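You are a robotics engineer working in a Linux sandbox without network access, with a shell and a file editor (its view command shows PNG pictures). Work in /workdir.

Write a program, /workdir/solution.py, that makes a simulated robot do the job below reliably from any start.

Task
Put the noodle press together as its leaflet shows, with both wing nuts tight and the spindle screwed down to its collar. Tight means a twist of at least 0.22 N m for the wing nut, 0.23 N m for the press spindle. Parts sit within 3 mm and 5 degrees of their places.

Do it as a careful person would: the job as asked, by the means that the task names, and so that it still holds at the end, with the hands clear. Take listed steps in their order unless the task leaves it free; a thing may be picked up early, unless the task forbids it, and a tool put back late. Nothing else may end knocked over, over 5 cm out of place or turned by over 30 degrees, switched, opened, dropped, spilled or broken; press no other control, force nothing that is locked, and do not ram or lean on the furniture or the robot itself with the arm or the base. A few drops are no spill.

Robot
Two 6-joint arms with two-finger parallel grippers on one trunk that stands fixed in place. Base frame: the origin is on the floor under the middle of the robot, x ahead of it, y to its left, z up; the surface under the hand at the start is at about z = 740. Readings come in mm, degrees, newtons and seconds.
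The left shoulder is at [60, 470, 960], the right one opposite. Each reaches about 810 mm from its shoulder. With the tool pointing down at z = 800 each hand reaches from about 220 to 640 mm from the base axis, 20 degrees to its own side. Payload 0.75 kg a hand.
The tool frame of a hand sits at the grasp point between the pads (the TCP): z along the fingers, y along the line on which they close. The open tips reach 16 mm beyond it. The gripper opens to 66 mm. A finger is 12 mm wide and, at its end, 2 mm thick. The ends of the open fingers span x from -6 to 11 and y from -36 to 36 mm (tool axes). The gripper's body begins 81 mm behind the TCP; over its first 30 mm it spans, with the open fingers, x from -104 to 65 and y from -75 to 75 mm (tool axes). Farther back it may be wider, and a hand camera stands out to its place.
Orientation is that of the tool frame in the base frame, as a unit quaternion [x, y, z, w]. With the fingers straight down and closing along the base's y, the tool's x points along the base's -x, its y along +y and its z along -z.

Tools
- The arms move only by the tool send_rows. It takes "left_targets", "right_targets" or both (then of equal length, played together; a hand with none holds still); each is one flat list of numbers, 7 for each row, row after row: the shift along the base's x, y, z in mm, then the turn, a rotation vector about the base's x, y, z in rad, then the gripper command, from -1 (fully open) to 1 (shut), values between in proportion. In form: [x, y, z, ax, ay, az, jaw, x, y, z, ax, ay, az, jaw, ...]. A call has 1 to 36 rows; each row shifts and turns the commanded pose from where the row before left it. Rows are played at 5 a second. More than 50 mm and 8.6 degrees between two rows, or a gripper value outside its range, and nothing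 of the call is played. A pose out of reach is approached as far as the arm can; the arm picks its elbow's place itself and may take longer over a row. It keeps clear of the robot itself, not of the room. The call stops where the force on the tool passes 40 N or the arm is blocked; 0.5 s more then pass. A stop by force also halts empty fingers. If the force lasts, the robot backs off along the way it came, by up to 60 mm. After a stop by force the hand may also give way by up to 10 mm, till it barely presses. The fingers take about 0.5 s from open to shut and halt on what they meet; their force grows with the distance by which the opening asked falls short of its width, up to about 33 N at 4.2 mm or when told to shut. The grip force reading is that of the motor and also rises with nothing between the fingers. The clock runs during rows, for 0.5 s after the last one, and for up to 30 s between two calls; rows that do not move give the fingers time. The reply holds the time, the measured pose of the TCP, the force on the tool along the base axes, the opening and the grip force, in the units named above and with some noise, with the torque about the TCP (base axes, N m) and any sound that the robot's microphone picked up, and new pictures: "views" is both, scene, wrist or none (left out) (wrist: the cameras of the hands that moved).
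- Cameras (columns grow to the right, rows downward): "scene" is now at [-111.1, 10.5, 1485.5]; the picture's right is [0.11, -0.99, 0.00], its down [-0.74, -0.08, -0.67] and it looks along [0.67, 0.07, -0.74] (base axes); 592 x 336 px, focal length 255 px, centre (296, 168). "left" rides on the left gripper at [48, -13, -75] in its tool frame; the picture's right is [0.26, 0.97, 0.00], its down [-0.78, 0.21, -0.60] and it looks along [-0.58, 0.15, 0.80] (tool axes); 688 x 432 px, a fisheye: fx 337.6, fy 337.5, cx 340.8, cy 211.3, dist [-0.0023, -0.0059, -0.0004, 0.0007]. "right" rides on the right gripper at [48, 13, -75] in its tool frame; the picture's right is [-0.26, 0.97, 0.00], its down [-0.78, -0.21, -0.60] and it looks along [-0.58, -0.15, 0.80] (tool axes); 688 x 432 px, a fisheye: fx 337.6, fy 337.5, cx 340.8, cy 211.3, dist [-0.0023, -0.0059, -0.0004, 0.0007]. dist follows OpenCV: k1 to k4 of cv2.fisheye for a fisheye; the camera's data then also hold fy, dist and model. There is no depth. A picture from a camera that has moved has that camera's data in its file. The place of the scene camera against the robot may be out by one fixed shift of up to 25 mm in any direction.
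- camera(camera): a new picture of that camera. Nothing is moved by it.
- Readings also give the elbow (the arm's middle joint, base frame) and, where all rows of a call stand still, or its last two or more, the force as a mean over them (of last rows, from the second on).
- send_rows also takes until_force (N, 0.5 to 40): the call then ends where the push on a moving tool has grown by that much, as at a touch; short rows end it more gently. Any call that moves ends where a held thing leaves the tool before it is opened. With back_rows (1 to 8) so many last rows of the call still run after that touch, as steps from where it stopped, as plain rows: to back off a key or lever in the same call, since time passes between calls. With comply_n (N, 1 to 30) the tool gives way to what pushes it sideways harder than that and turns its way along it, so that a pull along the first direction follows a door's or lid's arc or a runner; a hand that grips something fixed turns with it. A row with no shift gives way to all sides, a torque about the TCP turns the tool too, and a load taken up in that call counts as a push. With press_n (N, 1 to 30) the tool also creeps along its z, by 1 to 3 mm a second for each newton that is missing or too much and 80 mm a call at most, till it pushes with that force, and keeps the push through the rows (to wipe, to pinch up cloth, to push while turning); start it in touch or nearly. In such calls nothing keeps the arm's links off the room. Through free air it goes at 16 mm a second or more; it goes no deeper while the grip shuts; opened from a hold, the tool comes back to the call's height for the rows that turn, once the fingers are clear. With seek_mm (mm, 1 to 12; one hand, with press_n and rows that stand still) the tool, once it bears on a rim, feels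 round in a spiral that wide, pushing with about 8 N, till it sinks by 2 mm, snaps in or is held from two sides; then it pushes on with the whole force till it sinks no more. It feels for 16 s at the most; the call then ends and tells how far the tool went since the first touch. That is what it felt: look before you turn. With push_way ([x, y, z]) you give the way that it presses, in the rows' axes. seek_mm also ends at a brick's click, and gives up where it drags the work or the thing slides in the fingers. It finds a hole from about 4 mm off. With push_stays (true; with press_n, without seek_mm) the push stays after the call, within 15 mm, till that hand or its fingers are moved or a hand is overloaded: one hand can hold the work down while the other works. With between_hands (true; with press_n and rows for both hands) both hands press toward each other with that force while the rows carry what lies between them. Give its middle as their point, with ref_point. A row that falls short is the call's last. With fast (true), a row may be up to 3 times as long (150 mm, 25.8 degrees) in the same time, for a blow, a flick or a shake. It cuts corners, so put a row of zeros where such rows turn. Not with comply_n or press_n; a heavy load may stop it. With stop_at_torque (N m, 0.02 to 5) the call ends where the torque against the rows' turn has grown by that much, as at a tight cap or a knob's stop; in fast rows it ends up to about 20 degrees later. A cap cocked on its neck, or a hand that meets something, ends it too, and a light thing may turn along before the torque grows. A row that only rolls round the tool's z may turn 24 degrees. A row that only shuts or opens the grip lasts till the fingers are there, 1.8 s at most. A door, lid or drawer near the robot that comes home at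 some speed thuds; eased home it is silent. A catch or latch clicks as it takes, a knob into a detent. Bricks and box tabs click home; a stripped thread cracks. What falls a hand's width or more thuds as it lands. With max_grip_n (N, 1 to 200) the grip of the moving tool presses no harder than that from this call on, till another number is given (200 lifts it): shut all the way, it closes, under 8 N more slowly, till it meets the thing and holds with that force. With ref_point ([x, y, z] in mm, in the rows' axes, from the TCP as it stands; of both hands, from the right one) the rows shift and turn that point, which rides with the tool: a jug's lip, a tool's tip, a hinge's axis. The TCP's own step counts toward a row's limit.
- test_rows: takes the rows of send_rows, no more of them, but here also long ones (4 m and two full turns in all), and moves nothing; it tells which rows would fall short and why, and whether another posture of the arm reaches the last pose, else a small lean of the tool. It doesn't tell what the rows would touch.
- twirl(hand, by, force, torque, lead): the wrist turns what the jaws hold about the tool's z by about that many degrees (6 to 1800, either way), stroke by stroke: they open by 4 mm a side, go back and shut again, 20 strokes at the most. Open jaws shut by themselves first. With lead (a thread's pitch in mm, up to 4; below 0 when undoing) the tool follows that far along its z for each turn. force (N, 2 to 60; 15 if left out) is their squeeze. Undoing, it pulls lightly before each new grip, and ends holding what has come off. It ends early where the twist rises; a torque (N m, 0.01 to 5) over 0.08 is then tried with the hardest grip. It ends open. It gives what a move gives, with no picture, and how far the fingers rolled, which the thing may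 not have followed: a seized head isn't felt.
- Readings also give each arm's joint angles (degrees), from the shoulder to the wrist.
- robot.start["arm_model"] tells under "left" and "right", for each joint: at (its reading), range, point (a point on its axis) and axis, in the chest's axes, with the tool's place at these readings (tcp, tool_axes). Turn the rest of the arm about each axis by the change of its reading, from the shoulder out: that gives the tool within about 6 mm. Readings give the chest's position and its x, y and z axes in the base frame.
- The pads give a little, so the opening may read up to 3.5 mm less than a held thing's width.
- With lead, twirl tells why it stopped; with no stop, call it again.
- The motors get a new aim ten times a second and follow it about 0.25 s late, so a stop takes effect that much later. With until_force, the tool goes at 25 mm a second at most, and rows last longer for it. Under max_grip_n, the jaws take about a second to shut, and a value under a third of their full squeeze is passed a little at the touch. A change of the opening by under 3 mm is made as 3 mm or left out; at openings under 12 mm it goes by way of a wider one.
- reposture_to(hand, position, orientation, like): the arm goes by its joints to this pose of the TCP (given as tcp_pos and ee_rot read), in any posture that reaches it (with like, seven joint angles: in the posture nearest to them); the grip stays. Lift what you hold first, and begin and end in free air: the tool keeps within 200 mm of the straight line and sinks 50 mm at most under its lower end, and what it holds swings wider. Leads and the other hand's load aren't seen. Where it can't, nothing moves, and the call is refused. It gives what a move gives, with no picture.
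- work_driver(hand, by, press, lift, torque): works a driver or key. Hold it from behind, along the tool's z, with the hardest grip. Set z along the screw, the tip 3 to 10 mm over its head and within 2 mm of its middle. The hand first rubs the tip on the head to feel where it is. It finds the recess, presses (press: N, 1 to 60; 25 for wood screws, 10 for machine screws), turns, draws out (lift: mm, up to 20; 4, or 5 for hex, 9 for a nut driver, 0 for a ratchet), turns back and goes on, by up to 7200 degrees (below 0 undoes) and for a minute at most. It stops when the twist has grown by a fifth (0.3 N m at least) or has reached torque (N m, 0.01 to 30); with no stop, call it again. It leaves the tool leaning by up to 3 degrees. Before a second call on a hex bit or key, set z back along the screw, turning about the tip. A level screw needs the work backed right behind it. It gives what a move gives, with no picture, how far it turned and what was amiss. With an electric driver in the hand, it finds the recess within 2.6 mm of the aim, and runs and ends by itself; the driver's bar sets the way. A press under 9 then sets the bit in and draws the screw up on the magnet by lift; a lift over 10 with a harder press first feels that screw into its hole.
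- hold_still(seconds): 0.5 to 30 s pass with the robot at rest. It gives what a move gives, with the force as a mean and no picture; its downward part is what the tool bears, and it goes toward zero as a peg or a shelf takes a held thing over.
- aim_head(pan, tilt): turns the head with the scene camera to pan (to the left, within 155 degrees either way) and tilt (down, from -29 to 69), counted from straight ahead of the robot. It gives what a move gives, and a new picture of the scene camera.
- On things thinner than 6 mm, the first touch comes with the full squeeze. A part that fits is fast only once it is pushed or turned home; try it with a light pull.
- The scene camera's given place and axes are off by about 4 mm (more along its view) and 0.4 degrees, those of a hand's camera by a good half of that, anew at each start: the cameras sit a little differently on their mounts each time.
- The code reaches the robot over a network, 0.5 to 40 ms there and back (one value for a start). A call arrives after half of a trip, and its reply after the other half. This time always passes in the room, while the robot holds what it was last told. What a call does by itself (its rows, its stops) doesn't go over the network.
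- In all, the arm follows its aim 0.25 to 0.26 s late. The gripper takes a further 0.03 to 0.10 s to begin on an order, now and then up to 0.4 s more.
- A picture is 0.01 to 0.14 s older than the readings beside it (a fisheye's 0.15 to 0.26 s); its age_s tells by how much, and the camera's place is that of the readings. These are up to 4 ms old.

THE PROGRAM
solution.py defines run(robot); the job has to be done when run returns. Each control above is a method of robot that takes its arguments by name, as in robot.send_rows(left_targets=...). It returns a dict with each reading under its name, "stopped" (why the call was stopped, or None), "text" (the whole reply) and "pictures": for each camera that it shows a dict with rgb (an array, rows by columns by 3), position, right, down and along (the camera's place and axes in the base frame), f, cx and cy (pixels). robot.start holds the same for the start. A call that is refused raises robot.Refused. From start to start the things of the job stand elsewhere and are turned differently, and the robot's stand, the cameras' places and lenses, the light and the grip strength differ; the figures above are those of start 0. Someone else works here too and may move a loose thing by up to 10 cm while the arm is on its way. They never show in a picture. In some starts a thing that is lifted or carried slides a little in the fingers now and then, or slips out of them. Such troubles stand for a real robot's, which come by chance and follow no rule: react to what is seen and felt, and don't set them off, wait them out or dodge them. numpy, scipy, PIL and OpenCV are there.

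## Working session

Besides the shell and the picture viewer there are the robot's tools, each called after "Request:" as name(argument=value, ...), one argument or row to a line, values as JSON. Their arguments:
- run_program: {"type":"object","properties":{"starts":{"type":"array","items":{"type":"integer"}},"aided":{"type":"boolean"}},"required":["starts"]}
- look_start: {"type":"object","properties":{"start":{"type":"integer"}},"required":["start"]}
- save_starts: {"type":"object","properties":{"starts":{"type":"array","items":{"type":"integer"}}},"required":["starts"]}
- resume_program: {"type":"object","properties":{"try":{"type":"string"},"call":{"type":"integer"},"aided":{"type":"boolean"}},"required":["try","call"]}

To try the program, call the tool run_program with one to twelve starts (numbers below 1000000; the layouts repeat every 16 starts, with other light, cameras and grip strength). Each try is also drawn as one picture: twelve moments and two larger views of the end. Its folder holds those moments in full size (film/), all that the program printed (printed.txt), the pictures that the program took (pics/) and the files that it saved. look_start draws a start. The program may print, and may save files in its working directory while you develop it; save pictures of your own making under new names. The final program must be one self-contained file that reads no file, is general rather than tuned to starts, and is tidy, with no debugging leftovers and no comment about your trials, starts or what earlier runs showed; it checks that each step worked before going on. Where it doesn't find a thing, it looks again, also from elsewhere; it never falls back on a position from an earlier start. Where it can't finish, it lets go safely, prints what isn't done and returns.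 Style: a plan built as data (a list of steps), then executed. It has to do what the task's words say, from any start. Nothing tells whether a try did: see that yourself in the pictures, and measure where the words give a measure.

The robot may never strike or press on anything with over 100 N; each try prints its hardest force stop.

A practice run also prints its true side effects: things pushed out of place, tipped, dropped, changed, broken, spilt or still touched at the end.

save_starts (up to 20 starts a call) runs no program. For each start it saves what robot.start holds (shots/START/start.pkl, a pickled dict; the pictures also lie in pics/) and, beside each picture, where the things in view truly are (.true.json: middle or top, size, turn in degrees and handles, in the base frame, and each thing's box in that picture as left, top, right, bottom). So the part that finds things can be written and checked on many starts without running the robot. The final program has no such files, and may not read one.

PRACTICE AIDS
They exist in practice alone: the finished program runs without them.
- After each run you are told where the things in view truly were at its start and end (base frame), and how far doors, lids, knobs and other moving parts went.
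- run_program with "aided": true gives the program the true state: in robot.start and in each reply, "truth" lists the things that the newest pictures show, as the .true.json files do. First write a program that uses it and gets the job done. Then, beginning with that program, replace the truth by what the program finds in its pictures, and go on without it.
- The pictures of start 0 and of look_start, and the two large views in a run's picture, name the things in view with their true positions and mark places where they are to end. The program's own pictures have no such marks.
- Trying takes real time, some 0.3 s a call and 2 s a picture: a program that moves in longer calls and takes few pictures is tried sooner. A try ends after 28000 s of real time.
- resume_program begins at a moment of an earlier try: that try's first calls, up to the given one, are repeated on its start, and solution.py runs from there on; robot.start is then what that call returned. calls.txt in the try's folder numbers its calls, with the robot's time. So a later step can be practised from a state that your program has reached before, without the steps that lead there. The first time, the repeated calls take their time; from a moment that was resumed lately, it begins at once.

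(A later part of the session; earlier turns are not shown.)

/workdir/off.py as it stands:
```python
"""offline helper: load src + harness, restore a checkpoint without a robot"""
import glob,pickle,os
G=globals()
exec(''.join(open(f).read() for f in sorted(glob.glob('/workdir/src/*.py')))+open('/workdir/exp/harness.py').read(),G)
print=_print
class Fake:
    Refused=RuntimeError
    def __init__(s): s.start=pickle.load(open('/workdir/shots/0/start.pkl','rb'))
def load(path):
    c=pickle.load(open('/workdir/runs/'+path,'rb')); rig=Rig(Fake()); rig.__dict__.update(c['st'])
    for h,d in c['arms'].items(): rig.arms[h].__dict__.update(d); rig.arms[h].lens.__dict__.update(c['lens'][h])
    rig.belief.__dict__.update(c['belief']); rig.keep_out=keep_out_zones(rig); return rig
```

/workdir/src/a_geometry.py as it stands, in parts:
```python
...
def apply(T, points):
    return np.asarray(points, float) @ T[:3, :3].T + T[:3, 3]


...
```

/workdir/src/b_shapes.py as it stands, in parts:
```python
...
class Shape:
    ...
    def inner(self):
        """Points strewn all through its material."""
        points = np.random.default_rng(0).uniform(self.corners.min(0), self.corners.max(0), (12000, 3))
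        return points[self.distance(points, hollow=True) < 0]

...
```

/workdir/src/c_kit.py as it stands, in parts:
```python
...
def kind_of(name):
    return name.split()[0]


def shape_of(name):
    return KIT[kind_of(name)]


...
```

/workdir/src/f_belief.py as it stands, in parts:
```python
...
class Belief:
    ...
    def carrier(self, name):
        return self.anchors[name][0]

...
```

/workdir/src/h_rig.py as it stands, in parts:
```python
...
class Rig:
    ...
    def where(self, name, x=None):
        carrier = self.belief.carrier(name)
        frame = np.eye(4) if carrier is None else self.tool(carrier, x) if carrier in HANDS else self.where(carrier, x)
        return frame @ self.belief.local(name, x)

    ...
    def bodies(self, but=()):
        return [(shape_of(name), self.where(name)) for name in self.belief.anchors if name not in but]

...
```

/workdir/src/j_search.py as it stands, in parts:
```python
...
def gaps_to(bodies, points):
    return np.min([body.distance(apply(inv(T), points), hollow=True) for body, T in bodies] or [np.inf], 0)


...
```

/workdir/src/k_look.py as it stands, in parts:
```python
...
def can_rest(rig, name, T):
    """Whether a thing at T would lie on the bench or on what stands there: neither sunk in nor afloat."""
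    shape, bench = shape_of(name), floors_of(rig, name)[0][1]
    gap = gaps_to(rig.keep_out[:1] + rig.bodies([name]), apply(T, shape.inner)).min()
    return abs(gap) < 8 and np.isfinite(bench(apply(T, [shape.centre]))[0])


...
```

```bash
cd /workdir && cat t10.py | head -60; cat dshots.py; cat wr.py wr2.py; ls runs | tail -30; df -h . | tail -1
```

```text
from off import *
import dshots,sys
np.set_printoptions(precision=0,suppress=True)
CASES=[('041_start50','d04','die',[[142,146,148],[137,140],[150,153]]),('041_start57','d12','spindle',[[806,808,810],[812,815],[817,819]]),('041_start59','d07','sleeve left',[[344,346,348],[340,342]]),('041_start53','d03','cradle',[[60,62,64],[58,60],[66,68],[80,82],[93,95]])]
def views_for(run,ns):
    V=dshots.shots(run,ns); out=[]
    for n in ns:
        w=V[n]; v=View.__new__(View); v.__dict__.update(w.__dict__); out.append(v)
    return out
if __name__=='__main__':
  ims=[]
  for run,cp,name,sets in CASES:
    rig=load('%s/cp_%s.pkl'%(run,cp))
    for k,ns in enumerate(sets):
        V=views_for(run,ns); tr=[(t['centre'],t['tilt']) for v in V for t in v.truth if NAMES.get(t['name'])==kind_of(name)]
        c=apply(inv(V[0].world),np.array(max(tr,key=lambda t:t[0][2])[0],float))
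        rig.belief.put('base','board',inv(rig.where('board'))@V[0].things['base'],spread_of(.1,.1))
        t=time.time(); fits=hunt(V,name,floors_of(rig,name,c if k else None),rig.bodies(['board']),askew=1 if k else .5)
        print(run,name,ns,'true',c,tr[0][1],' | '.join('%.0f/%.2f f%.2f d%.0f t%.0f %s%s'%(merit(f),f.share,f.fill(),np.linalg.norm(apply(f.pose,shape_of(name).centre)-c),angle_between(f.pose[:3,2],Z),'S' if is_sure(name,f) else '','R' if can_rest(rig,name,f.pose) else '') for f in fits[:3]))
        if k==1: ims+=[dshots.crop(v,c,110,330,[(dshots.shape_of(name),fits[0].pose)] if fits else []) for v in V]
  dshots.sheet(ims,4)
import pickle,glob,time
exec(''.join(open(f).read() for f in sorted(glob.glob('/workdir/src/*.py'))))
np.set_printoptions(precision=1,suppress=True,linewidth=200)
H=open('/workdir/exp/harness.py').read(); exec(H[H.index('NAMES='):H.index('DEV=')])
def load(run):
    out=[]
    for s in pickle.load(open('/workdir/runs/%s/shots.pkl'%run,'rb')):
        v=View(s['picture']); v.pose=s['pose']; v.owner=s['owner']; v.tag=s['tag']; v.truth=s['truth']; v.blockers=[]
        for h,((fore,tool),w) in s['arms'].items():
            upper=pose(shoulder(h),align(Z,fore[:3,3]-shoulder(h)))
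            v.blockers+=[(sh,T,2.5) for sh,T in hand_bodies(tool,w)+[(LINK,fore),(LINK,upper)] if h!=v.owner or sh in FINGERS.values()]
        out.append(v)
    return out
def drawn(v,bodies,sc=1,box=None):
    im=cv2.resize(np.clip(v.rgb,0,255).astype('uint8')[...,::-1],None,fx=sc,fy=sc,interpolation=cv2.INTER_CUBIC)
    if bodies:
        e=Edges(v,bodies,step=3.0/max(sc/1.5,1))
        for p in e.uv: cv2.circle(im,tuple(int(x) for x in np.rint((p+0.5)*sc-0.5)),0 if sc<2 else 1,(0,255,0),-1)
    if box is not None:
        u,r=box; im=cv2.getRectSubPix(im,(int(2*r*sc),)*2,tuple(map(float,(u+0.5)*sc)))
    return im if v.owner=='scene' else im[::-1,::-1].copy()
def sheet(ims,cols,path='/workdir/pics/a.png'):
    Hh,W=max(i.shape[0] for i in ims),max(i.shape[1] for i in ims); ims=[np.pad(i,((0,Hh-i.shape[0]),(0,W-i.shape[1]),(0,0))) for i in ims]
    while len(ims)%cols: ims.append(0*ims[0])
    cv2.imwrite(path,np.vstack([np.hstack(ims[i:i+cols]) for i in range(0,len(ims),cols)]))
def truths(V):
    tt={}; nuts=[]
    for v in V:
        tt.update({k:x for k,x in truth_things(v.truth).items() if not k.startswith('nut')})
        for t in v.truth:
            if t['name']=='wing nut':
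                nuts=[n for n in nuts if np.linalg.norm(np.array(t['centre'])-n['centre'])>15]+[t]
    B=tt['base'][1]
    def floor(p):
        q=np.abs(apply(inv(B),p)); return np.where((q[:,0]<170)&(q[:,1]<370),752.,np.where((q[:,0]<230)&(q[:,1]<480),740.,np.nan))
    return tt,nuts,B,floor
import json
def run_views(run):
    """(call, view with the read pose, reply) for each picture of a run"""
    L=pickle.load(open('/workdir/runs/%s/log.pkl'%run,'rb')); files=[f for f in sorted(glob.glob('/workdir/runs/%s/pics/*.png'%run)) if '/000_' not in f]; metas=[json.load(open(f[:-3]+'json')) for f in files]; out=[]
    for n,nm,a,r in L:
        for h,p in r.get('pictures',{}).items():
            k=min(range(len(files)),key=lambda k:np.abs(np.array(metas[k]['position'])-p['position']).sum())
            v=View(dict(p,rgb=cv2.imread(files[k])[...,::-1])); v.owner=h; v.truth=r.get('truth',[])
            v.blockers=[(sh,T,4) for sh,T in hand_bodies(pose(r[h+'_tcp_pos'],Rotation.from_quat(r[h+'_ee_rot']).as_matrix()),r[h+'_gripper_width'])[1:]] if h!='scene' else []
            out.append((n,v,r))
    return out
def shots(run,only=None):
    """views of a run in the belief's world (new format)"""
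    files=[f for f in sorted(glob.glob('/workdir/runs/%s/pics/*.png'%run)) if '/000_' not in f]; metas=[json.load(open(f[:-3]+'json')) for f in files]; out={}
    for s in pickle.load(open('/workdir/runs/%s/shots.pkl'%run,'rb')):
        if only and s['n'] not in only: continue
        p=s['picture']; k=min(range(len(files)),key=lambda k:np.abs(np.array(metas[k]['position'])-p['position']).sum()+50*np.abs(np.array(metas[k]['along'])-p['along']).sum()+0.001*abs(int(files[k].split('/')[-1][:3] if files[k].split('/')[-1][3]=='_' else files[k].split('/')[-1][:4])-s['n']))
        v=View(dict(p,rgb=cv2.imread(files[k])[...,::-1])); v.pose=s['pose']; v.owner=s['owner']; v.truth=s['truth']; v.blockers=[]; v.things=s['things']; v.world=s['world']; v.file=files[k]; v.n=s['n']
        for h,((fore,tool),w) in s['arms'].items():
            upper=pose(shoulder(h),align(Z,fore[:3,3]-shoulder(h)))
            v.blockers+=[(sh,T,2.5) for sh,T in hand_bodies(tool,w)+[(LINK,fore),(LINK,upper)] if h!=v.owner or sh in FINGERS.values()]
        out[s['n']]=v
    return out
def crop(v,p,r=60,size=240,bodies=()):
    im=drawn(v,bodies,2,(v.project(np.array(p,float)),r)); im=cv2.resize(im,(size,size),interpolation=cv2.INTER_CUBIC); cv2.putText(im,str(v.n),(3,14),0,0.5,(0,255,0),1); return im
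import sys,re
for s in sys.argv[1:]:
    out=''
    prev=None
    for l in open('runs/%s/log.txt'%s):
        l=l.strip()
        if l.startswith('=== STEP 1') and l[10] in '012': out+='\n  '+l[9:11]+':'
        m=re.search(r'roll (-?[\d.]+) tq (-?[\d.]+)',l)
        if l.startswith('approach'): out+=' A'+l.split()[1][0]+l.split()[3]
        elif l.startswith('engage'): out+=' |' if 'True' in l else ' X'; prev=None
        elif l.startswith('roll') and m: out+=('%.0f'%(100*float(m.group(2))))+('! ' if 'False' in l else ',' if prev else ''); prev=1
        elif 'left the tool' in l: out+=' L'
        elif l.startswith('seen_in_seat nut') or l.startswith('seen_in_seat spin'):
            m=re.search(r'\[\s*(\S+)\s+(\S+)\s+(\S+)\s*\]',l); out+=' S'+(m.group(3) if m else 'None')
        elif l.startswith('enter') and '10:' in out: out+=' e'+l.split()[1][0]
    print(s,out)
import sys,re,numpy as np,glob
for s in sys.argv[1:]:
  for f in sorted(glob.glob('runs/%s*/log.txt'%s)):
    out=''
    for l in open(f):
        l=l.strip()
        if l.startswith('=== STEP 1') and l[10] in '012': out+='\n  '+l[9:11]+':'
        m=re.search(r'roll (-?[\d.]+) tq (-?[\d.]+) w(\d+) tool \[([^]]*)\]',l)
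        if not m: continue
        v=np.array(m[4].split(),float); d=np.hypot(*v[:2])
        if l.startswith('approach'): out+=' A'+l.split()[1][0]+l.split()[3]
        elif l.startswith('engage'): out+=' |'
        elif d>6: out+='%.0f@%.0f(z%.0f,%.0f)%s '%(d,float(m[1]),v[2],100*float(m[2]),'!'*('False' in l))
    print(f[5:16],'\n'.join(x[:400] for x in out.split('\n') if '@' in x or re.search(r'A[lr](1[6-9]|2\d)',x)))
039_start32
039_start35
039_start38
039_start40
039_start44
039_start47
040_start32
040_start50
040_start52
040_start55
040_start57
040_start61
041_start49
041_start50
041_start53
041_start57
041_start59
041_start62
042_start21
042_start32
042_start38
042_start44
042_start61
042_start62
043_start65
043_start66
043_start70
043_start73
043_start74
043_start77
/dev/vda        252G  8.3G   73G  11% /
```

```bash
cd /workdir && cat > t19.py <<'E'
from off import *
import collections
worst=collections.defaultdict(list)
for f in sorted(glob.glob('runs/0[34][0-9]_start*/cp_*.pkl')):
    if int(f[5:8])<38 or not f[-6:-4] in ('02','03','07','10','12') or '_d' in f[-9:]: continue
    try: rig=load(f[5:])
    except Exception as e: print(f,e); continue
    for n in rig.belief.anchors:
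        if n in('base','board') or rig.belief.carrier(n) is not None: continue
        T=rig.where(n); sh=shape_of(n)
        gap=gaps_to(rig.keep_out[:1]+rig.bodies([n]),apply(T,sh.inner)).min()
        ov=np.mean(gaps_to(rig.bodies([n,'board']),apply(T,sh.inner[:200]))<1)
        worst[kind_of(n)].append((gap,ov))
        if not can_rest(rig,n,T) or ov>0.3: print(f,n,round(gap,1),ov)
for k,v in worst.items():
    v=np.array(v); print(k,len(v),v[:,0].min().round(1),v[:,0].max().round(1),v[:,1].max())
E
time python3 t19.py
```

```text
stand 133 0.0 0.2 0.005
sleeve 182 0.0 0.0 0.01
spindle 133 0.2 0.2 0.005
bar 91 0.0 0.3 0.0
cradle 70 0.0 0.4 0.0
die 70 0.0 0.9 0.0
barrel 70 0.0 0.2 0.0
piston 72 0.0 0.3 0.0
nut 226 0.0 1.0 0.0
real	0m22.014s
user	0m32.078s
sys	0m0.613s
```

```bash
cd /workdir && python3 wr2.py 039 040 043 | cut -c1-420
```

```text
039_start32 
039_start35 
039_start38   10: Al22 | | | | | | | | | | |7@125(z8,26)  | |
  12: Ar18 | | | | | | | | | | | | |
039_start40 
039_start44 
039_start47 
040_start32   11: Ar14 | | | |6@125(z-5,13)  | | | | | | | | |8@58(z-8,-11)! 8@59(z-7,-3) 7@60(z-7,-0) 7@61(z-7,35) 7@62(z-7,44) 8@63(z-7,43) 8@65(z-7,21) 7@67(z-7,-5) 7@68(z-6,10)  Ar14 |
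040_start50 
040_start52 
040_start55   10: Al16 | |7@125(z-2,7)  |8@125(z-2,20)  | | | | Al16 | | | | | | |
  12: Ar24 | | | | | | | | | Ar24 | Ar24 | | | Ar24 |7@125(z2,13)  | |
040_start57 
040_start61   10: Al6 | | | | | | | | | | | |9@125(z1,6)  |
  11: Al22 | | | | | | | | | | | | |23@-11(z-6,-5)! 23@-10(z-5,36) 23@-9(z-5,29) 24@-7(z-2,16) 24@-6(z-2,15) 22@-5(z3,10) 23@-3(z2,10) 23@-2(z3,13) 23@-1(z3,17)  Al22 |27@124(z6,40)  |7@125(z4,22)  |30@122(z5,-5)! 29@123(z6,40) 29@124(z6,41) 29@126(z7,38) 29@127(z7,40) 29@128(z6,41) 29@129(z6,43) 29@131(z6,34) 28@132(z6,38) 28@133(z6,43) 28@135(z6,38) 28@136(z6,38) 26@138(z6,40) 26@139(z6,35) 26@1
  12: Al16 | | | | | | | | | | | |
043_start65 
043_start66 
043_start70   10: Al22 | | | | |42@125(z1,17)  | | | | | | | | | | | | Al26 |9@125(z13,14)  |7@112(z12,-7)! 8@113(z13,11) 9@114(z13,12) 9@115(z13,9) 9@117(z12,15) 9@118(z12,14) 9@120(z12,9) 9@121(z12,13) 9@122(z12,14)  Al26 | | |8@-63(z-1,-12)! 8@-63(z-1,17) 8@-61(z-0,14) 7@-60(z-1,17) 7@-59(z-1,19) 7@-58(z-1,20) 7@-56(z-1,26) 7@-55(z-1,17) 7@-54(z-1,19)  Al26 | | |10@125(z9,14)  |8@-38(z-1,-2)! 7@-37(z-1,14)
  11: Ar10 | | | | | | | | | | | | |6@28(z-1,31) 6@30(z-1,33) 6@31(z-1,40) 6@33(z-2,40) 7@34(z-2,30) 7@35(z-1,34) 7@36(z-1,30) 7@38(z-1,30) 7@39(z-1,24) 7@40(z-1,33) 7@42(z-1,33) 7@43(z-1,30) 7@44(z-2,31) 7@46(z-2,21) 7@47(z-2,31) 8@48(z-2,28) 8@50(z-1,27) 8@52(z-1,5)!  Ar10 |
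  12: Ar22 | | | | | | | | | | | | |
043_start73   10: Al16 | | | | | | | | | | | | |
043_start74   10: Al24 |9@125(z1,17)  | | | | | | | | | |22@-21(z-4,-7)! 22@-20(z-2,29) 22@-19(z-2,35) 22@-18(z-2,34) 22@-17(z-2,40) 22@-16(z-2,32) 24@-14(z-1,22) 24@-13(z-1,19) 24@-11(z-0,17)  Al24 |13@125(z8,17)  |10@116(z8,-12)! 9@116(z8,13) 9@118(z8,17) 9@119(z9,9) 9@120(z8,6) 9@122(z8,8) 10@123(z8,20) 10@124(z8,13) 10@126(z8,15)  Al24 | Al24 |
  12: Ar20 | | | | | | | | | | | | |
043_start77 
```

```bash
cd /workdir && for r in 040_start61:11 043_start70:10 043_start74:10 039_start38:10; do echo $r; awk -v s=${r#*:} '/=== STEP/{on=($3==s)} on' runs/${r%:*}/log.txt | grep -E "approach|engage|roll (True|False) roll (12[45]|-?[0-9.]+ tq -)" | sed -e 's/ \+/ /g' -e 's/True/T/; s/False/F/; s/tool //' | cut -c1-80 | head -34; done
```

```text
040_start61:11
 approach left tilt 22 roll -34.9 tq -0.10 w34 [-8.2 8.4 28.4] F[-5. 4. -0.] 
 engage T roll -34.9 tq 0.06 w26 [ 1.6 -1.9 3.3] F[ 6. -6. 1.] 
 roll T roll 124.6 tq 0.14 w26 [ 0.1 -0.2 3.1] F[-8. 8. -4.]
 engage T roll -125.1 tq -0.01 w26 [ 2.5 -0.4 -0.7] F[ 8. -8. 3.] 
 roll T roll 124.9 tq 0.10 w26 [-1.8 -2.6 1.6] F[-0. 1. -0.]
 engage T roll -124.9 tq -0.04 w26 [ 0.4 -2.4 -0.2] F[ 4. -5. 1.] 
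 roll T roll 124.9 tq 0.10 w26 [-1.4 -0.6 4.5] F[-11. 10. -4.]
 engage T roll -125.6 tq 0.05 w26 [ 0.9 -1.7 2. ] F[ 0. -1. -1.] 
 roll T roll 124.8 tq 0.13 w26 [-0.9 -1.7 2.1] F[-0. -1. -0.]
 engage T roll -125.3 tq 0.06 w26 [ 1.2 -2.8 0.8] F[ 5. -5. 0.] 
 roll T roll 124.6 tq 0.17 w27 [-1.2 -1. 2.5] F[-4. 2. 4.]
 engage T roll -125.3 tq -0.01 w26 [ 0.1 -1.4 2.9] F[-3. 2. -1.] 
 roll T roll 124.6 tq 0.15 w26 [-2. -2.2 2.1] F[-4. 3. -1.]
 engage T roll -125.5 tq 0.07 w26 [ 1.1 -1.2 -0.8] F[-3. 3. -2.] 
 roll T roll 124.7 tq 0.17 w26 [-0.8 -2.3 1.1] F[ 2. -4. 2.]
 engage T roll -125.7 tq 0.02 w26 [ 2.4 -1.4 -3.3] F[ 7. -7. 2.] 
 roll T roll 125.1 tq 0.06 w26 [ 1.3 -0.7 -0.6] F[ 5. -5. 3.]
 engage T roll -125.5 tq 0.04 w26 [ 1.6 0.2 -2.7] F[-6. 5. -3.] 
 roll T roll 124.8 tq 0.10 w26 [-0.4 -0.3 -0.6] F[-8. 7. 0.]
 engage T roll -125.6 tq 0.03 w26 [ 2.3 -1.3 -2.1] F[ 1. -1. -1.] 
 roll T roll 124.9 tq 0.08 w26 [-0.1 -0.1 -0.3] F[-6. 5. -2.]
 engage T roll -125.5 tq -0.01 w26 [ 2.8 -0.6 -4. ] F[ 8. -7. 2.] 
 roll T roll 125.0 tq 0.15 w26 [-1.3 -1.1 -1. ] F[-6. 6. 2.]
 engage T roll -125.4 tq -0.01 w26 [ 2. -1.3 -5.8] F[10. -9. 3.] 
 roll T roll 125.0 tq 0.14 w26 [-0.5 -1.7 -0.7] F[ 1. -1. 1.]
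 engage T roll -125.4 tq 0.07 w26 [ 1.9 -2.3 -5.7] F[ 7. -7. 2.] 
 roll F roll -10.9 tq -0.05 w26 [-20.6 -11.2 -6.1] F[-3. 3. -0.]
 approach left tilt 22 roll -140.2 tq 0.05 w34 [-7.1 8.5 27.5] F[ 1. -3. 3.] 
 engage T roll -140.0 tq 0.02 w26 [-0.2 -0.5 2.1] F[-4. 2. -2.] 
 roll T roll 124.4 tq 0.40 w27 [-21.9 -15.1 5.6] F[-13. 6. 3.]
 engage T roll -125.0 tq 0.12 w26 [-4.7 -3.9 6. ] F[ 2. -5. 8.] 
 roll T roll 124.9 tq 0.22 w24 [-6.9 0.8 3.9] F[-5. 6. 8.]
 engage T roll -125.0 tq 0.08 w26 [ 0.1 -0.9 0.3] F[-4. 2. -1.] 
 roll F roll 122.4 tq -0.05 w26 [-25.1 -17. 4.9] F[-2. 2. 0.]
043_start70:10
 approach left tilt 22 roll -105.5 tq -0.06 w34 [-9.8 8.5 30. ] F[-7. 7. -4.] 
 engage T roll -105.5 tq -0.01 w26 [ 1.9 -0.5 0.8] F[ 7. -7. 2.] 
 roll T roll 125.4 tq 0.12 w26 [-2.6 -1.3 6.6] F[-8. 7. -2.]
 engage T roll -124.7 tq 0.02 w26 [ 0.7 -0.3 4.1] F[-1. 0. 0.] 
 roll T roll 125.1 tq 0.15 w25 [-1.9 -0.9 3.2] F[-9. 9. -4.]
 engage T roll -124.7 tq 0.04 w26 [ 0.6 -1.9 -1.5] F[-4. 3. -2.] 
 roll T roll 125.1 tq 0.12 w25 [ 0.4 -0.8 1.8] F[ 2. -2. 2.]
 engage T roll -124.9 tq 0.08 w26 [ 1.4 0.2 -0.2] F[-8. 8. -3.] 
 roll T roll 125.1 tq 0.16 w26 [-1.7 -1.5 2.2] F[-2. 1. -1.]
 engage T roll -124.8 tq 0.07 w26 [-0. -2.4 0.8] F[ 6. -8. 3.] 
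 roll T roll 125.1 tq 0.17 w25 [31.6 27.9 1. ] F[15. -3. 6.]
 engage T roll -124.9 tq 0.06 w26 [ 0.8 -2.9 -5.9] F[ 9. -8. 1.] 
 roll T roll 125.2 tq 0.11 w26 [ 1.3 -0.8 -7. ] F[ 2. -4. -1.]
 engage T roll -124.9 tq 0.04 w26 [ 1.2 -1. -1.1] F[ 8. -9. 2.] 
 roll T roll 124.9 tq 0.07 w26 [ 1.9 -0.3 5.9] F[ 2. -4. 2.]
 engage T roll -125.1 tq 0.02 w26 [ 1.1 -1.2 0.8] F[ 6. -6. 1.] 
 roll T roll 125.0 tq 0.09 w26 [1.6 0.9 3.2] F[-0. -0. -1.]
 engage T roll -125.0 tq -0.00 w26 [-0.8 0.5 1.9] F[-4. 5. -2.] 
 roll T roll 124.9 tq 0.11 w26 [2. 0.4 3.2] F[ 4. -3. 2.]
 engage T roll -125.0 tq 0.02 w26 [ 0.4 -0.7 -5.3] F[ 7. -7. 1.] 
 roll T roll 125.0 tq 0.09 w26 [ 1. 0.9 -5.1] F[-2. 4. -3.]
 engage T roll -125.0 tq -0.02 w26 [-0.9 0.6 -2.2] F[-4. 4. -4.] 
 roll T roll 124.8 tq 0.07 w26 [ 0. 1.4 -0.7] F[-6. 5. -4.]
 engage T roll -125.2 tq 0.02 w26 [-0.8 0.7 6.7] F[-5. 6. -2.] 
 roll T roll 125.0 tq 0.11 w26 [ 0.8 1. -1.9] F[ 11. -10. 2.]
 engage T roll -125.2 tq 0.02 w26 [ 0.5 -0.5 -5.6] F[ 12. -11. 2.] 
 roll T roll 125.2 tq 0.08 w26 [2.2 0. 3.3] F[ 7. -6. 3.]
 engage T roll -125.1 tq -0.01 w26 [-0.4 0.9 6.2] F[-8. 7. -4.] 
 roll T roll 125.0 tq 0.09 w26 [1. 1.9 3.8] F[-6. 7. -4.]
 engage T roll -124.8 tq 0.01 w26 [ 0.6 -0.3 -4.9] F[-1. 2. -1.] 
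 roll T roll 125.2 tq 0.11 w26 [ 2.3 0.3 -4.1] F[ 10. -11. 2.]
 engage T roll -125.0 tq -0.03 w26 [ 0.6 -0.1 -2.4] F[ 11. -11. 3.] 
 roll T roll 125.0 tq 0.06 w26 [ 1.5 0.9 -2.3] F[ 11. -10. 2.]
 engage T roll -125.0 tq 0.03 w26 [-0.2 -0. 4.2] F[-2. 1. -1.] 
043_start74:10
 approach left tilt 24 roll -115.1 tq 0.08 w34 [-8.9 8.8 33.4] F[-2. 2. 2.] 
 engage T roll -115.1 tq -0.05 w26 [ 0.1 0.7 -0.8] F[ 7. -6. 2.] 
 roll T roll 125.1 tq 0.17 w26 [6.5 6. 1.4] F[ 5. -3. 2.]
 engage T roll -124.9 tq 0.07 w26 [1.1 1.5 1.3] F[ 4. -5. 2.] 
 roll T roll 125.3 tq 0.13 w26 [0. 0.9 3.6] F[-8. 8. -3.]
 engage T roll -124.9 tq -0.01 w26 [ 1.4 1.7 -1. ] F[-1. 2. -1.] 
 roll T roll 124.9 tq 0.15 w26 [0.3 0.9 4.2] F[ 2. -2. 2.]
 engage T roll -125.2 tq 0.01 w26 [ 0.5 1.3 -1.6] F[-4. 5. -2.] 
 roll T roll 124.9 tq 0.25 w27 [-1.1 0.8 4.8] F[ 4. -5. 8.]
 engage T roll -125.0 tq 0.06 w26 [2.3 1.3 0.7] F[ 7. -8. 3.] 
 roll T roll 125.1 tq 0.14 w26 [0.1 1.4 3.5] F[-2. 2. -2.]
 engage T roll -125.1 tq -0.04 w26 [1.2 1.3 0.4] F[-6. 6. -3.] 
 roll T roll 124.9 tq 0.08 w26 [-0.9 -0.2 2.7] F[-2. 1. 0.]
 engage T roll -125.1 tq -0.05 w26 [ 2.1 0.5 -0.4] F[ 7. -8. 2.] 
 roll T roll 125.1 tq 0.11 w26 [0.1 0.5 1.1] F[ 0. -2. -0.]
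 engage T roll -125.3 tq -0.03 w26 [ 1.3 1.1 -1. ] F[-5. 6. -3.] 
 roll T roll 125.1 tq 0.14 w26 [-2.2 -0.9 3. ] F[-0. 1. 1.]
 engage T roll -125.2 tq -0.04 w26 [ 1.3 0.2 -0.4] F[-2. 2. -1.] 
 roll T roll 124.8 tq 0.14 w26 [-3.8 -2.2 3.8] F[-3. 1. 0.]
 engage T roll -125.2 tq 0.01 w26 [1.2 0.2 1.8] F[-6. 8. -3.] 
 roll T roll 125.2 tq 0.13 w26 [-2.9 -1.7 1.7] F[-8. 8. -2.]
 engage T roll -125.2 tq 0.02 w26 [ 1.4 0.3 -0.2] F[-2. 2. -1.] 
 roll F roll -20.8 tq -0.07 w26 [-19.3 -11.5 -4.1] F[-2. 2. -1.]
 approach left tilt 24 roll -129.9 tq 0.09 w34 [-9.7 9. 30.4] F[-10. 10. -3.] 
 engage T roll -129.8 tq -0.00 w26 [0.1 0.4 0.3] F[-2. 3. -2.] 
 roll T roll 124.9 tq 0.17 w26 [-10.9 -7.5 7.9] F[-11. 8. 1.]
 engage T roll -125.0 tq -0.04 w26 [1.2 1.7 0.5] F[-6. 7. -3.] 
 roll F roll 115.6 tq -0.12 w26 [-7.9 -5.9 8.2] F[-0. -0. -0.]
 roll T roll 124.4 tq 0.13 w26 [-7.6 -6.6 7.9] F[-8. 4. 1.]
 roll T roll 125.7 tq 0.15 w26 [-7.9 -6.5 7.6] F[-1. -4. 4.]
 approach left tilt 24 roll -125.5 tq 0.04 w34 [-10.1 9.6 29.2] F[-10. 9. -4.] 
 engage T roll -125.4 tq -0.04 w26 [ 0.4 -0.1 -2.6] F[ 7. -7. 1.] 
 approach left tilt 24 roll -100.1 tq 0.09 w34 [-10. 10.1 30.5] F[-10. 9. -2.] 
 engage T roll -100.1 tq -0.01 w26 [-0.5 -0.6 1. ] F[ 4. -5. 2.] 
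039_start38:10
 approach left tilt 22 roll -70.2 tq -0.06 w34 [-7.9 8.4 26.8] F[-10. 10. -3.] 
 engage T roll -70.0 tq 0.05 w26 [ 0.5 -1.7 8.2] F[1. 0. 0.] 
 roll T roll 125.5 tq 0.05 w26 [-0. -2.3 4.1] F[ 9. -8. 4.]
 engage T roll -124.8 tq 0.10 w26 [-0.2 -2.8 1.6] F[ 10. -10. 2.] 
 roll T roll 125.2 tq 0.13 w26 [-1.2 -3. 6.4] F[ 4. -4. 5.]
 engage T roll -124.9 tq 0.03 w26 [ 0.5 -2. 5.1] F[-6. 7. -2.] 
 roll T roll 125.2 tq 0.15 w26 [-1.8 -2.2 2.8] F[-2. 3. 0.]
 engage T roll -124.7 tq -0.02 w26 [-0.4 -3.3 -5.6] F[ 7. -9. 1.] 
 roll T roll 125.2 tq 0.11 w26 [-1.8 -1.2 6.2] F[-11. 12. -3.]
 engage T roll -124.9 tq 0.03 w26 [-0.3 -2.8 2.1] F[ 6. -7. 2.] 
 roll T roll 124.9 tq 0.14 w26 [-2.1 -2.9 1.5] F[ 3. -6. 1.]
 engage T roll -124.8 tq -0.05 w26 [ 0.1 -2.7 -2.4] F[-1. -0. -1.] 
 roll T roll 125.3 tq 0.12 w26 [-1.1 -3. 2.4] F[ 4. -5. 4.]
 engage T roll -125.3 tq 0.04 w26 [ 0.2 -1.9 -3.2] F[ 5. -6. 1.] 
 roll T roll 125.1 tq 0.13 w26 [-0.5 -0.4 1.6] F[-1. 1. 4.]
 engage T roll -125.0 tq 0.06 w26 [ 1.1 -2.2 -3.4] F[ 9. -10. 2.] 
 roll T roll 125.3 tq 0.15 w26 [-1.8 -2.2 0.2] F[-7. 5. -0.]
 engage T roll -125.2 tq 0.05 w26 [ 1. -1. -0.] F[ 5. -5. 2.] 
 roll T roll 125.1 tq 0.12 w26 [-1.5 -1.7 3.3] F[-12. 10. -4.]
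 engage T roll -125.0 tq 0.06 w26 [ 1.5 -3. -3.6] F[ 9. -10. 2.] 
 roll T roll 125.5 tq 0.09 w26 [ 0.6 -1.1 -0.7] F[-2. 2. -1.]
 engage T roll -125.1 tq 0.03 w26 [ 1.2 -0.9 0.6] F[ 1. -0. -0.] 
 roll T roll 125.0 tq 0.26 w26 [-6. -3.2 7.7] F[-10. 8. 6.]
 engage T roll -124.9 tq 0.10 w26 [ 1.3 -2.1 -0.2] F[ 5. -7. 2.] 
 roll T roll 125.2 tq 0.15 w26 [-2.7 -4.4 5. ] F[ 1. -4. 5.]
 engage T roll -124.8 tq 0.03 w26 [ 1.3 -1.6 1.1] F[ 3. -3. 1.] 
 roll F roll -4.4 tq -0.04 w27 [ 0.5 -2.7 6.2] F[-6. 5. -1.]
```

```bash
cd /workdir && cat src/e_arm.py | sed -n 1,74p; grep -E "CHECKPOINT (10|11|12)" runs/043_start7[04]/log.txt runs/040_start61/log.txt runs/039_start38/log.txt; cat > t20.py <<'E'
import pickle,sys,numpy as np
np.set_printoptions(precision=1,suppress=True,linewidth=200)
L=pickle.load(open('runs/%s/log.pkl'%sys.argv[1],'rb')); a,b=int(sys.argv[2]),int(sys.argv[3]); h=sys.argv[4]
for n,nm,ar,r in L:
    if a<=n<=b and (h+'_targets' in ar or nm!='send_rows'):
        R=np.array(ar.get(h+'_targets',[0]*7)).reshape(-1,7)
        print(n,nm[:4],len(R),R[:,:3].sum(0),np.array(r[h+'_joint angles'])[[0,1,3,4,5,6]],np.array(r[h+'_tcp_pos']),np.round(r[h+'_contact_force']))
E
```

```text
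# ---------------------------------------------------------------- kinematics
HANDS = ("left", "right")
UPPER_ARM, FOREARM, TOOL = np.array([59.5, 0, 300.0]), 300.0, 199.8
JOINT_LOW = np.radians([-175, -104, 2, -175, -105, -175])
JOINT_HIGH = np.radians([175, 70, 178, 175, 126, 175])


def shoulder(hand):
    return np.array([60, 470 if hand == "left" else -470, 960.0])


def turns(axis, angles):
    """Rotation matrices about a base axis (1 for y, 2 for z)."""
    i, j = (axis + 1) % 3, (axis + 2) % 3
    R = np.zeros(np.shape(angles) + (3, 3))
    R[..., axis, axis] = 1
    R[..., i, i] = R[..., j, j] = np.cos(angles)
    R[..., j, i] = np.sin(angles)
    R[..., i, j] = -R[..., j, i]
    return R


def links(hand, q):
    """Poses of the forearm (at the elbow) and of the tool, for joints q (... x 6, rad, base frame's sense)."""
    q = np.asarray(q)
    upper = turns(2, q[..., 0]) @ turns(1, q[..., 1])
    fore = upper @ turns(1, q[..., 2]) @ turns(2, q[..., 3])
    forearm, tool = np.zeros((2,) + q.shape[:-1] + (4, 4))
    forearm[..., :3, :3], forearm[..., :3, 3] = fore, shoulder(hand) + upper @ UPPER_ARM
    tool[..., :3, :3] = fore @ turns(1, q[..., 4]) @ turns(2, q[..., 5])
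    tool[..., :3, 3] = forearm[..., :3, 3] + FOREARM * fore[..., 2] + TOOL * tool[..., :3, 2]
    forearm[..., 3, 3] = tool[..., 3, 3] = 1
    return forearm, tool


def forward(hand, q):
    return links(hand, q)[1]


def inverse(hand, T):
    """Joints for tool poses T, with the wrist bent forward. Out of reach, the elbow comes out straight."""
    w = T[..., :3, 3] - TOOL * T[..., :3, 2] - shoulder(hand)
    out, up = np.hypot(w[..., 0], w[..., 1]), w[..., 2]
    length, crank = np.linalg.norm(UPPER_ARM), np.arctan2(UPPER_ARM[0], UPPER_ARM[2])
    bend = np.arccos(np.clip((out ** 2 + up ** 2 - length ** 2 - FOREARM ** 2) / (2 * length * FOREARM), -1, 1))
    q0 = np.arctan2(w[..., 1], w[..., 0])
    q1 = np.arctan2(out, up) - np.arctan2(FOREARM * np.sin(bend), length + FOREARM * np.cos(bend)) - crank
    q2 = bend + crank
    R = np.swapaxes(turns(2, q0) @ turns(1, q1 + q2), -1, -2) @ T[..., :3, :3]
    return np.stack([q0, q1, q2, np.arctan2(R[..., 1, 2], R[..., 0, 2]), np.arccos(np.clip(R[..., 2, 2], -1, 1)),
                     np.arctan2(R[..., 2, 1], -R[..., 2, 0])], -1)


def difference(A, B):
    """The shift and turn, in base axes, from pose B to pose A."""
    return np.r_[A[:3, 3] - B[:3, 3], rotvec(A[:3, :3] @ B[:3, :3].T)]


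def jacobian(hand, q):
    moved = forward(hand, q + 1e-4 * np.eye(6))
    here = forward(hand, q)
    return np.array([difference(T, here) for T in moved]).T / 1e-4


def read_joints(hand, reply):
    """The joint readings, made finer by the reading of the tool's pose."""
    q = np.radians(np.array(reply[hand + "_joint angles"])[[0, 1, 3, 4, 5, 6]])
    q *= [1, 1, 1, 1, 1, 1] if hand == "right" else [-1, 1, 1, -1, 1, -1]
    read = pose(reply[hand + "_tcp_pos"], Rotation.from_quat(reply[hand + "_ee_rot"]).as_matrix())
    weight = np.r_[[1 / 0.1] * 3, [1 / 0.0007] * 3]
    J = weight[:, None] * jacobian(hand, q)
    return q + np.linalg.solve(J.T @ J + np.eye(6) / 0.0005 ** 2, J.T @ (weight * difference(read, forward(hand, q))))
runs/043_start70/log.txt:CHECKPOINT 10 call 322 clock 972.7
runs/043_start70/log.txt:CHECKPOINT 11 call 697 clock 2123.1
runs/043_start70/log.txt:CHECKPOINT 12 call 913 clock 2676.5
runs/043_start74/log.txt:CHECKPOINT 10 call 315 clock 956.8
runs/043_start74/log.txt:CHECKPOINT 11 call 500 clock 1442.5
runs/043_start74/log.txt:CHECKPOINT 12 call 626 clock 1784.5
runs/040_start61/log.txt:CHECKPOINT 10 call 319 clock 973.1
runs/040_start61/log.txt:CHECKPOINT 11 call 445 clock 1324.1
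runs/040_start61/log.txt:CHECKPOINT 12 call 767 clock 2203.5
runs/039_start38/log.txt:CHECKPOINT 10 call 311 clock 934.5
runs/039_start38/log.txt:CHECKPOINT 11 call 479 clock 1405.1
runs/039_start38/log.txt:CHECKPOINT 12 call 653 clock 1872.9
```

```bash
cd /workdir && python3 t20.py 043_start74 345 400 left | cut -c1-130
```

```text
346 send 1 [0. 0. 0.] [ 27.8  31.3 104.3 120.4  60.4 -22. ] [474.8  81.3 961.7] [ 0. -1.  3.]
350 send 13 [11.7 -4.9  9.3] [ 27.1  33.2  99.4 114.9  61.8  41.3] [480.3  74.9 965.2] [-6.  2.  1.]
351 send 1 [0. 0. 0.] [ 27.1  33.2  99.4 114.9  61.8  41.3] [480.3  74.9 965.2] [-6.  3.  1.]
352 send 27 [ 13.5 -45.   49.5] [ 46.1  41.6  38.4  -2.4  76.4 115.4] [ 495.5   30.2 1014. ] [-8.  8. -3.]
353 repo 1 [0 0 0] [ 46.1  41.8  37.7  -2.4  76.8 115.4] [ 495.6   29.5 1016.5] [-8.  7. -3.]
354 send 1 [0. 0. 0.] [ 46.1  41.7  37.7  -2.4  76.8 115.4] [ 495.6   29.5 1016.5] [-2.  3. -0.]
355 send 10 [  1.2  -8.1 -16.4] [ 46.3  43.7  36.5  -2.   76.  115. ] [ 497.3   21.6 1004.2] [-1.  1.  2.]
356 send 10 [-0.1  1.1 -6.6] [ 46.4  43.9  37.8  -2.1  75.8 115. ] [496.1  23.1 994. ] [-7.  6. -1.]
357 send 10 [ 1.  -0.2  3.5] [ 46.2  43.6  37.3  -1.9  75.5 115.1] [ 497.7   22.  1000.8] [-2.  2.  2.]
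358 send 6 [  9.2  -8.9 -33. ] [ 46.1  47.   37.5  -1.8  72.4 115.1] [505.7  15.3 966.5] [-9.  9. -1.]
359 send 2 [-2.9 -1.   6.5] [ 46.1  47.4  36.7  -1.8  72.7 115.1] [506.8  14.2 966.6] [ 7. -6.  2.]
360 send 35 [0. 0. 0.] [  45.5   47.3   36.5   -2.2   72.7 -125.1] [513.1  19.6 968.8] [ 5. -3.  2.]
361 send 3 [0. 0. 0.] [  46.1   47.3   36.6   -2.1   72.9 -101.3] [507.4  15.5 967.6] [ 3. -3.  1.]
362 send 6 [-13.8   8.8  35.6] [  46.4   43.5   39.    -2.    75.1 -100.7] [494.6  23.  991.7] [ 7. -7. -0.]
363 send 12 [0. 0. 0.] [ 46.4  43.5  38.4  -1.8  75.7 124.8] [493.7  23.2 993.9] [ 0. -0. -2.]
364 send 6 [ 17.7  -7.6 -40.6] [ 46.   47.6  36.3  -1.6  73.3 125.1] [506.8  15.3 966.1] [-10.   8.  -2.]
365 send 2 [-3.  -1.   6.6] [ 46.   47.6  35.8  -1.8  73.4 124.9] [507.7  15.  968.7] [ 4. -5.  2.]
366 send 36 [0. 0. 0.] [  46.1   47.4   35.8   -1.9   73.5 -125.3] [506.6  14.4 971. ] [-8.  8. -3.]
367 send 3 [0. 0. 0.] [  46.1   47.4   35.9   -2.1   73.2 -101. ] [507.6  14.4 971.7] [-0.  1.  0.]
368 send 6 [-13.5   8.9  35.2] [  46.2   43.8   37.8   -2.    75.6 -100.8] [497.1  23.6 994.7] [ 8. -8.  0.]
369 send 12 [0. 0. 0.] [ 46.3  43.6  38.   -1.9  75.8 124.7] [496.1  23.9 996.1] [ 6. -6.  1.]
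370 send 6 [ 17.3  -8.1 -41.9] [ 46.   47.7  36.1  -1.7  73.2 124.9] [507.7  15.1 966.2] [-9.  9. -2.]
371 send 2 [-3.3 -1.3  6.6] [ 46.   47.8  36.   -1.9  73.3 124.9] [508.1  15.2 966.5] [-1.  2. -1.]
372 send 36 [0. 0. 0.] [  46.1   47.6   35.4   -1.9   73.8 -124.9] [507.   14.4 971.7] [ 2. -2.  2.]
373 send 3 [0. 0. 0.] [  46.1   47.7   35.    -1.8   74.1 -101.2] [506.8  14.1 972.4] [-7.  8. -1.]
374 send 6 [-13.6   9.1  35.7] [  46.3   44.1   37.    -2.    76.2 -100.9] [497.   23.2 995.9] [ 12. -12.   1.]
375 send 12 [0. 0. 0.] [ 46.3  43.7  37.9  -2.1  75.6 125.1] [496.9  23.7 995.7] [ 6. -5.  1.]
376 send 6 [ 16.9  -7.8 -41.3] [ 46.1  47.9  35.7  -1.9  73.4 125.2] [507.4  14.5 966. ] [-10.  10.  -3.]
377 send 2 [-3.3 -1.3  6.6] [ 46.1  47.9  35.7  -1.9  73.6 125.2] [507.2  14.8 965.8] [-4.  5. -2.]
378 send 36 [0. 0. 0.] [  46.1   47.4   35.6   -1.5   73.9 -124.9] [505.5  14.3 972.2] [ 4. -5.  8.]
379 send 3 [0. 0. 0.] [  46.1   47.4   36.    -2.    73.3 -101.1] [507.3  15.  970.5] [-2.  3. -0.]
380 send 6 [-13.6   8.9  35.3] [  46.3   44.3   36.8   -2.    76.1 -100.8] [497.3  22.2 996. ] [ 11. -11.   2.]
381 send 12 [0. 0. 0.] [ 46.3  43.7  37.8  -2.   75.8 125.1] [496.   23.6 995.8] [ 3. -3. -2.]
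382 send 6 [ 16.9  -7.6 -40.6] [ 45.9  48.   35.2  -1.8  73.9 125.1] [508.5  15.5 967.5] [-10.   9.  -2.]
383 send 2 [-3.2 -1.2  6.5] [ 45.9  48.   35.3  -1.7  73.5 125. ] [508.9  14.8 968.2] [ 7. -8.  3.]
384 send 36 [0. 0. 0.] [  46.1   47.7   35.3   -1.8   74.  -125.1] [506.7  15.  971. ] [-2.  2. -2.]
385 send 3 [0. 0. 0.] [  46.1   47.7   35.1   -1.5   74.  -101.2] [506.3  13.7 971.3] [-8.  8. -3.]
386 send 6 [-13.4   8.6  34.6] [  46.1   44.2   36.8   -1.6   75.9 -100.9] [498.3  22.4 996.4] [ 11. -11.   3.]
387 send 12 [0. 0. 0.] [ 46.2  43.7  37.9  -1.8  75.7 124.7] [496.2  23.4 995.7] [ 4. -3. -2.]
388 send 6 [ 17.   -7.6 -40.9] [ 46.   47.9  35.5  -1.8  73.5 125.1] [508.   14.6 968.2] [-9. 10. -3.]
389 send 2 [-3.3 -1.3  6.6] [ 46.   47.9  35.5  -1.8  73.6 125.1] [507.8  14.9 967.9] [-6.  6. -3.]
390 send 36 [0. 0. 0.] [  46.2   47.6   35.6   -1.7   73.6 -124.9] [505.8  13.3 970.1] [-2.  1.  0.]
391 send 3 [0. 0. 0.] [  46.2   47.6   35.5   -1.8   73.5 -101. ] [506.1  13.1 970.5] [-6.  7. -2.]
392 send 6 [-13.4   8.8  34.9] [  46.2   44.    37.    -1.7   75.8 -100.9] [497.3  21.5 997.7] [ 11. -11.   2.]
393 send 12 [0. 0. 0.] [ 46.2  43.7  37.2  -1.8  76.2 124.7] [496.3  23.5 999.1] [-2.  4. -4.]
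394 send 6 [ 17.   -7.8 -42.1] [ 45.9  48.1  35.1  -2.   73.5 125.1] [509.8  15.  967.5] [-5.  6. -1.]
395 send 2 [-3.3 -1.2  6.6] [ 46.   48.1  35.3  -1.9  73.4 125.1] [508.6  14.1 967. ] [ 7. -8.  2.]
396 send 36 [0. 0. 0.] [  46.1   48.1   34.9   -1.6   74.2 -125.1] [506.7  14.1 968.5] [ 0. -2. -0.]
397 send 3 [0. 0. 0.] [  46.    48.2   34.4   -1.8   74.3 -101.1] [508.2  14.1 971.5] [-4.  5. -3.]
398 send 6 [-13.5   8.8  35.1] [  46.1   44.1   36.8   -1.8   75.9 -100.9] [498.5  22.6 997.4] [ 11. -12.   3.]
399 send 12 [0. 0. 0.] [ 46.2  43.3  37.7  -2.1  75.7 125.2] [ 496.9   24.1 1000.3] [-3.  3. -2.]
400 send 6 [ 16.8  -7.8 -42.4] [ 46.   48.   35.6  -1.9  73.4 125.2] [508.1  14.4 966.7] [-9.  9. -2.]
```

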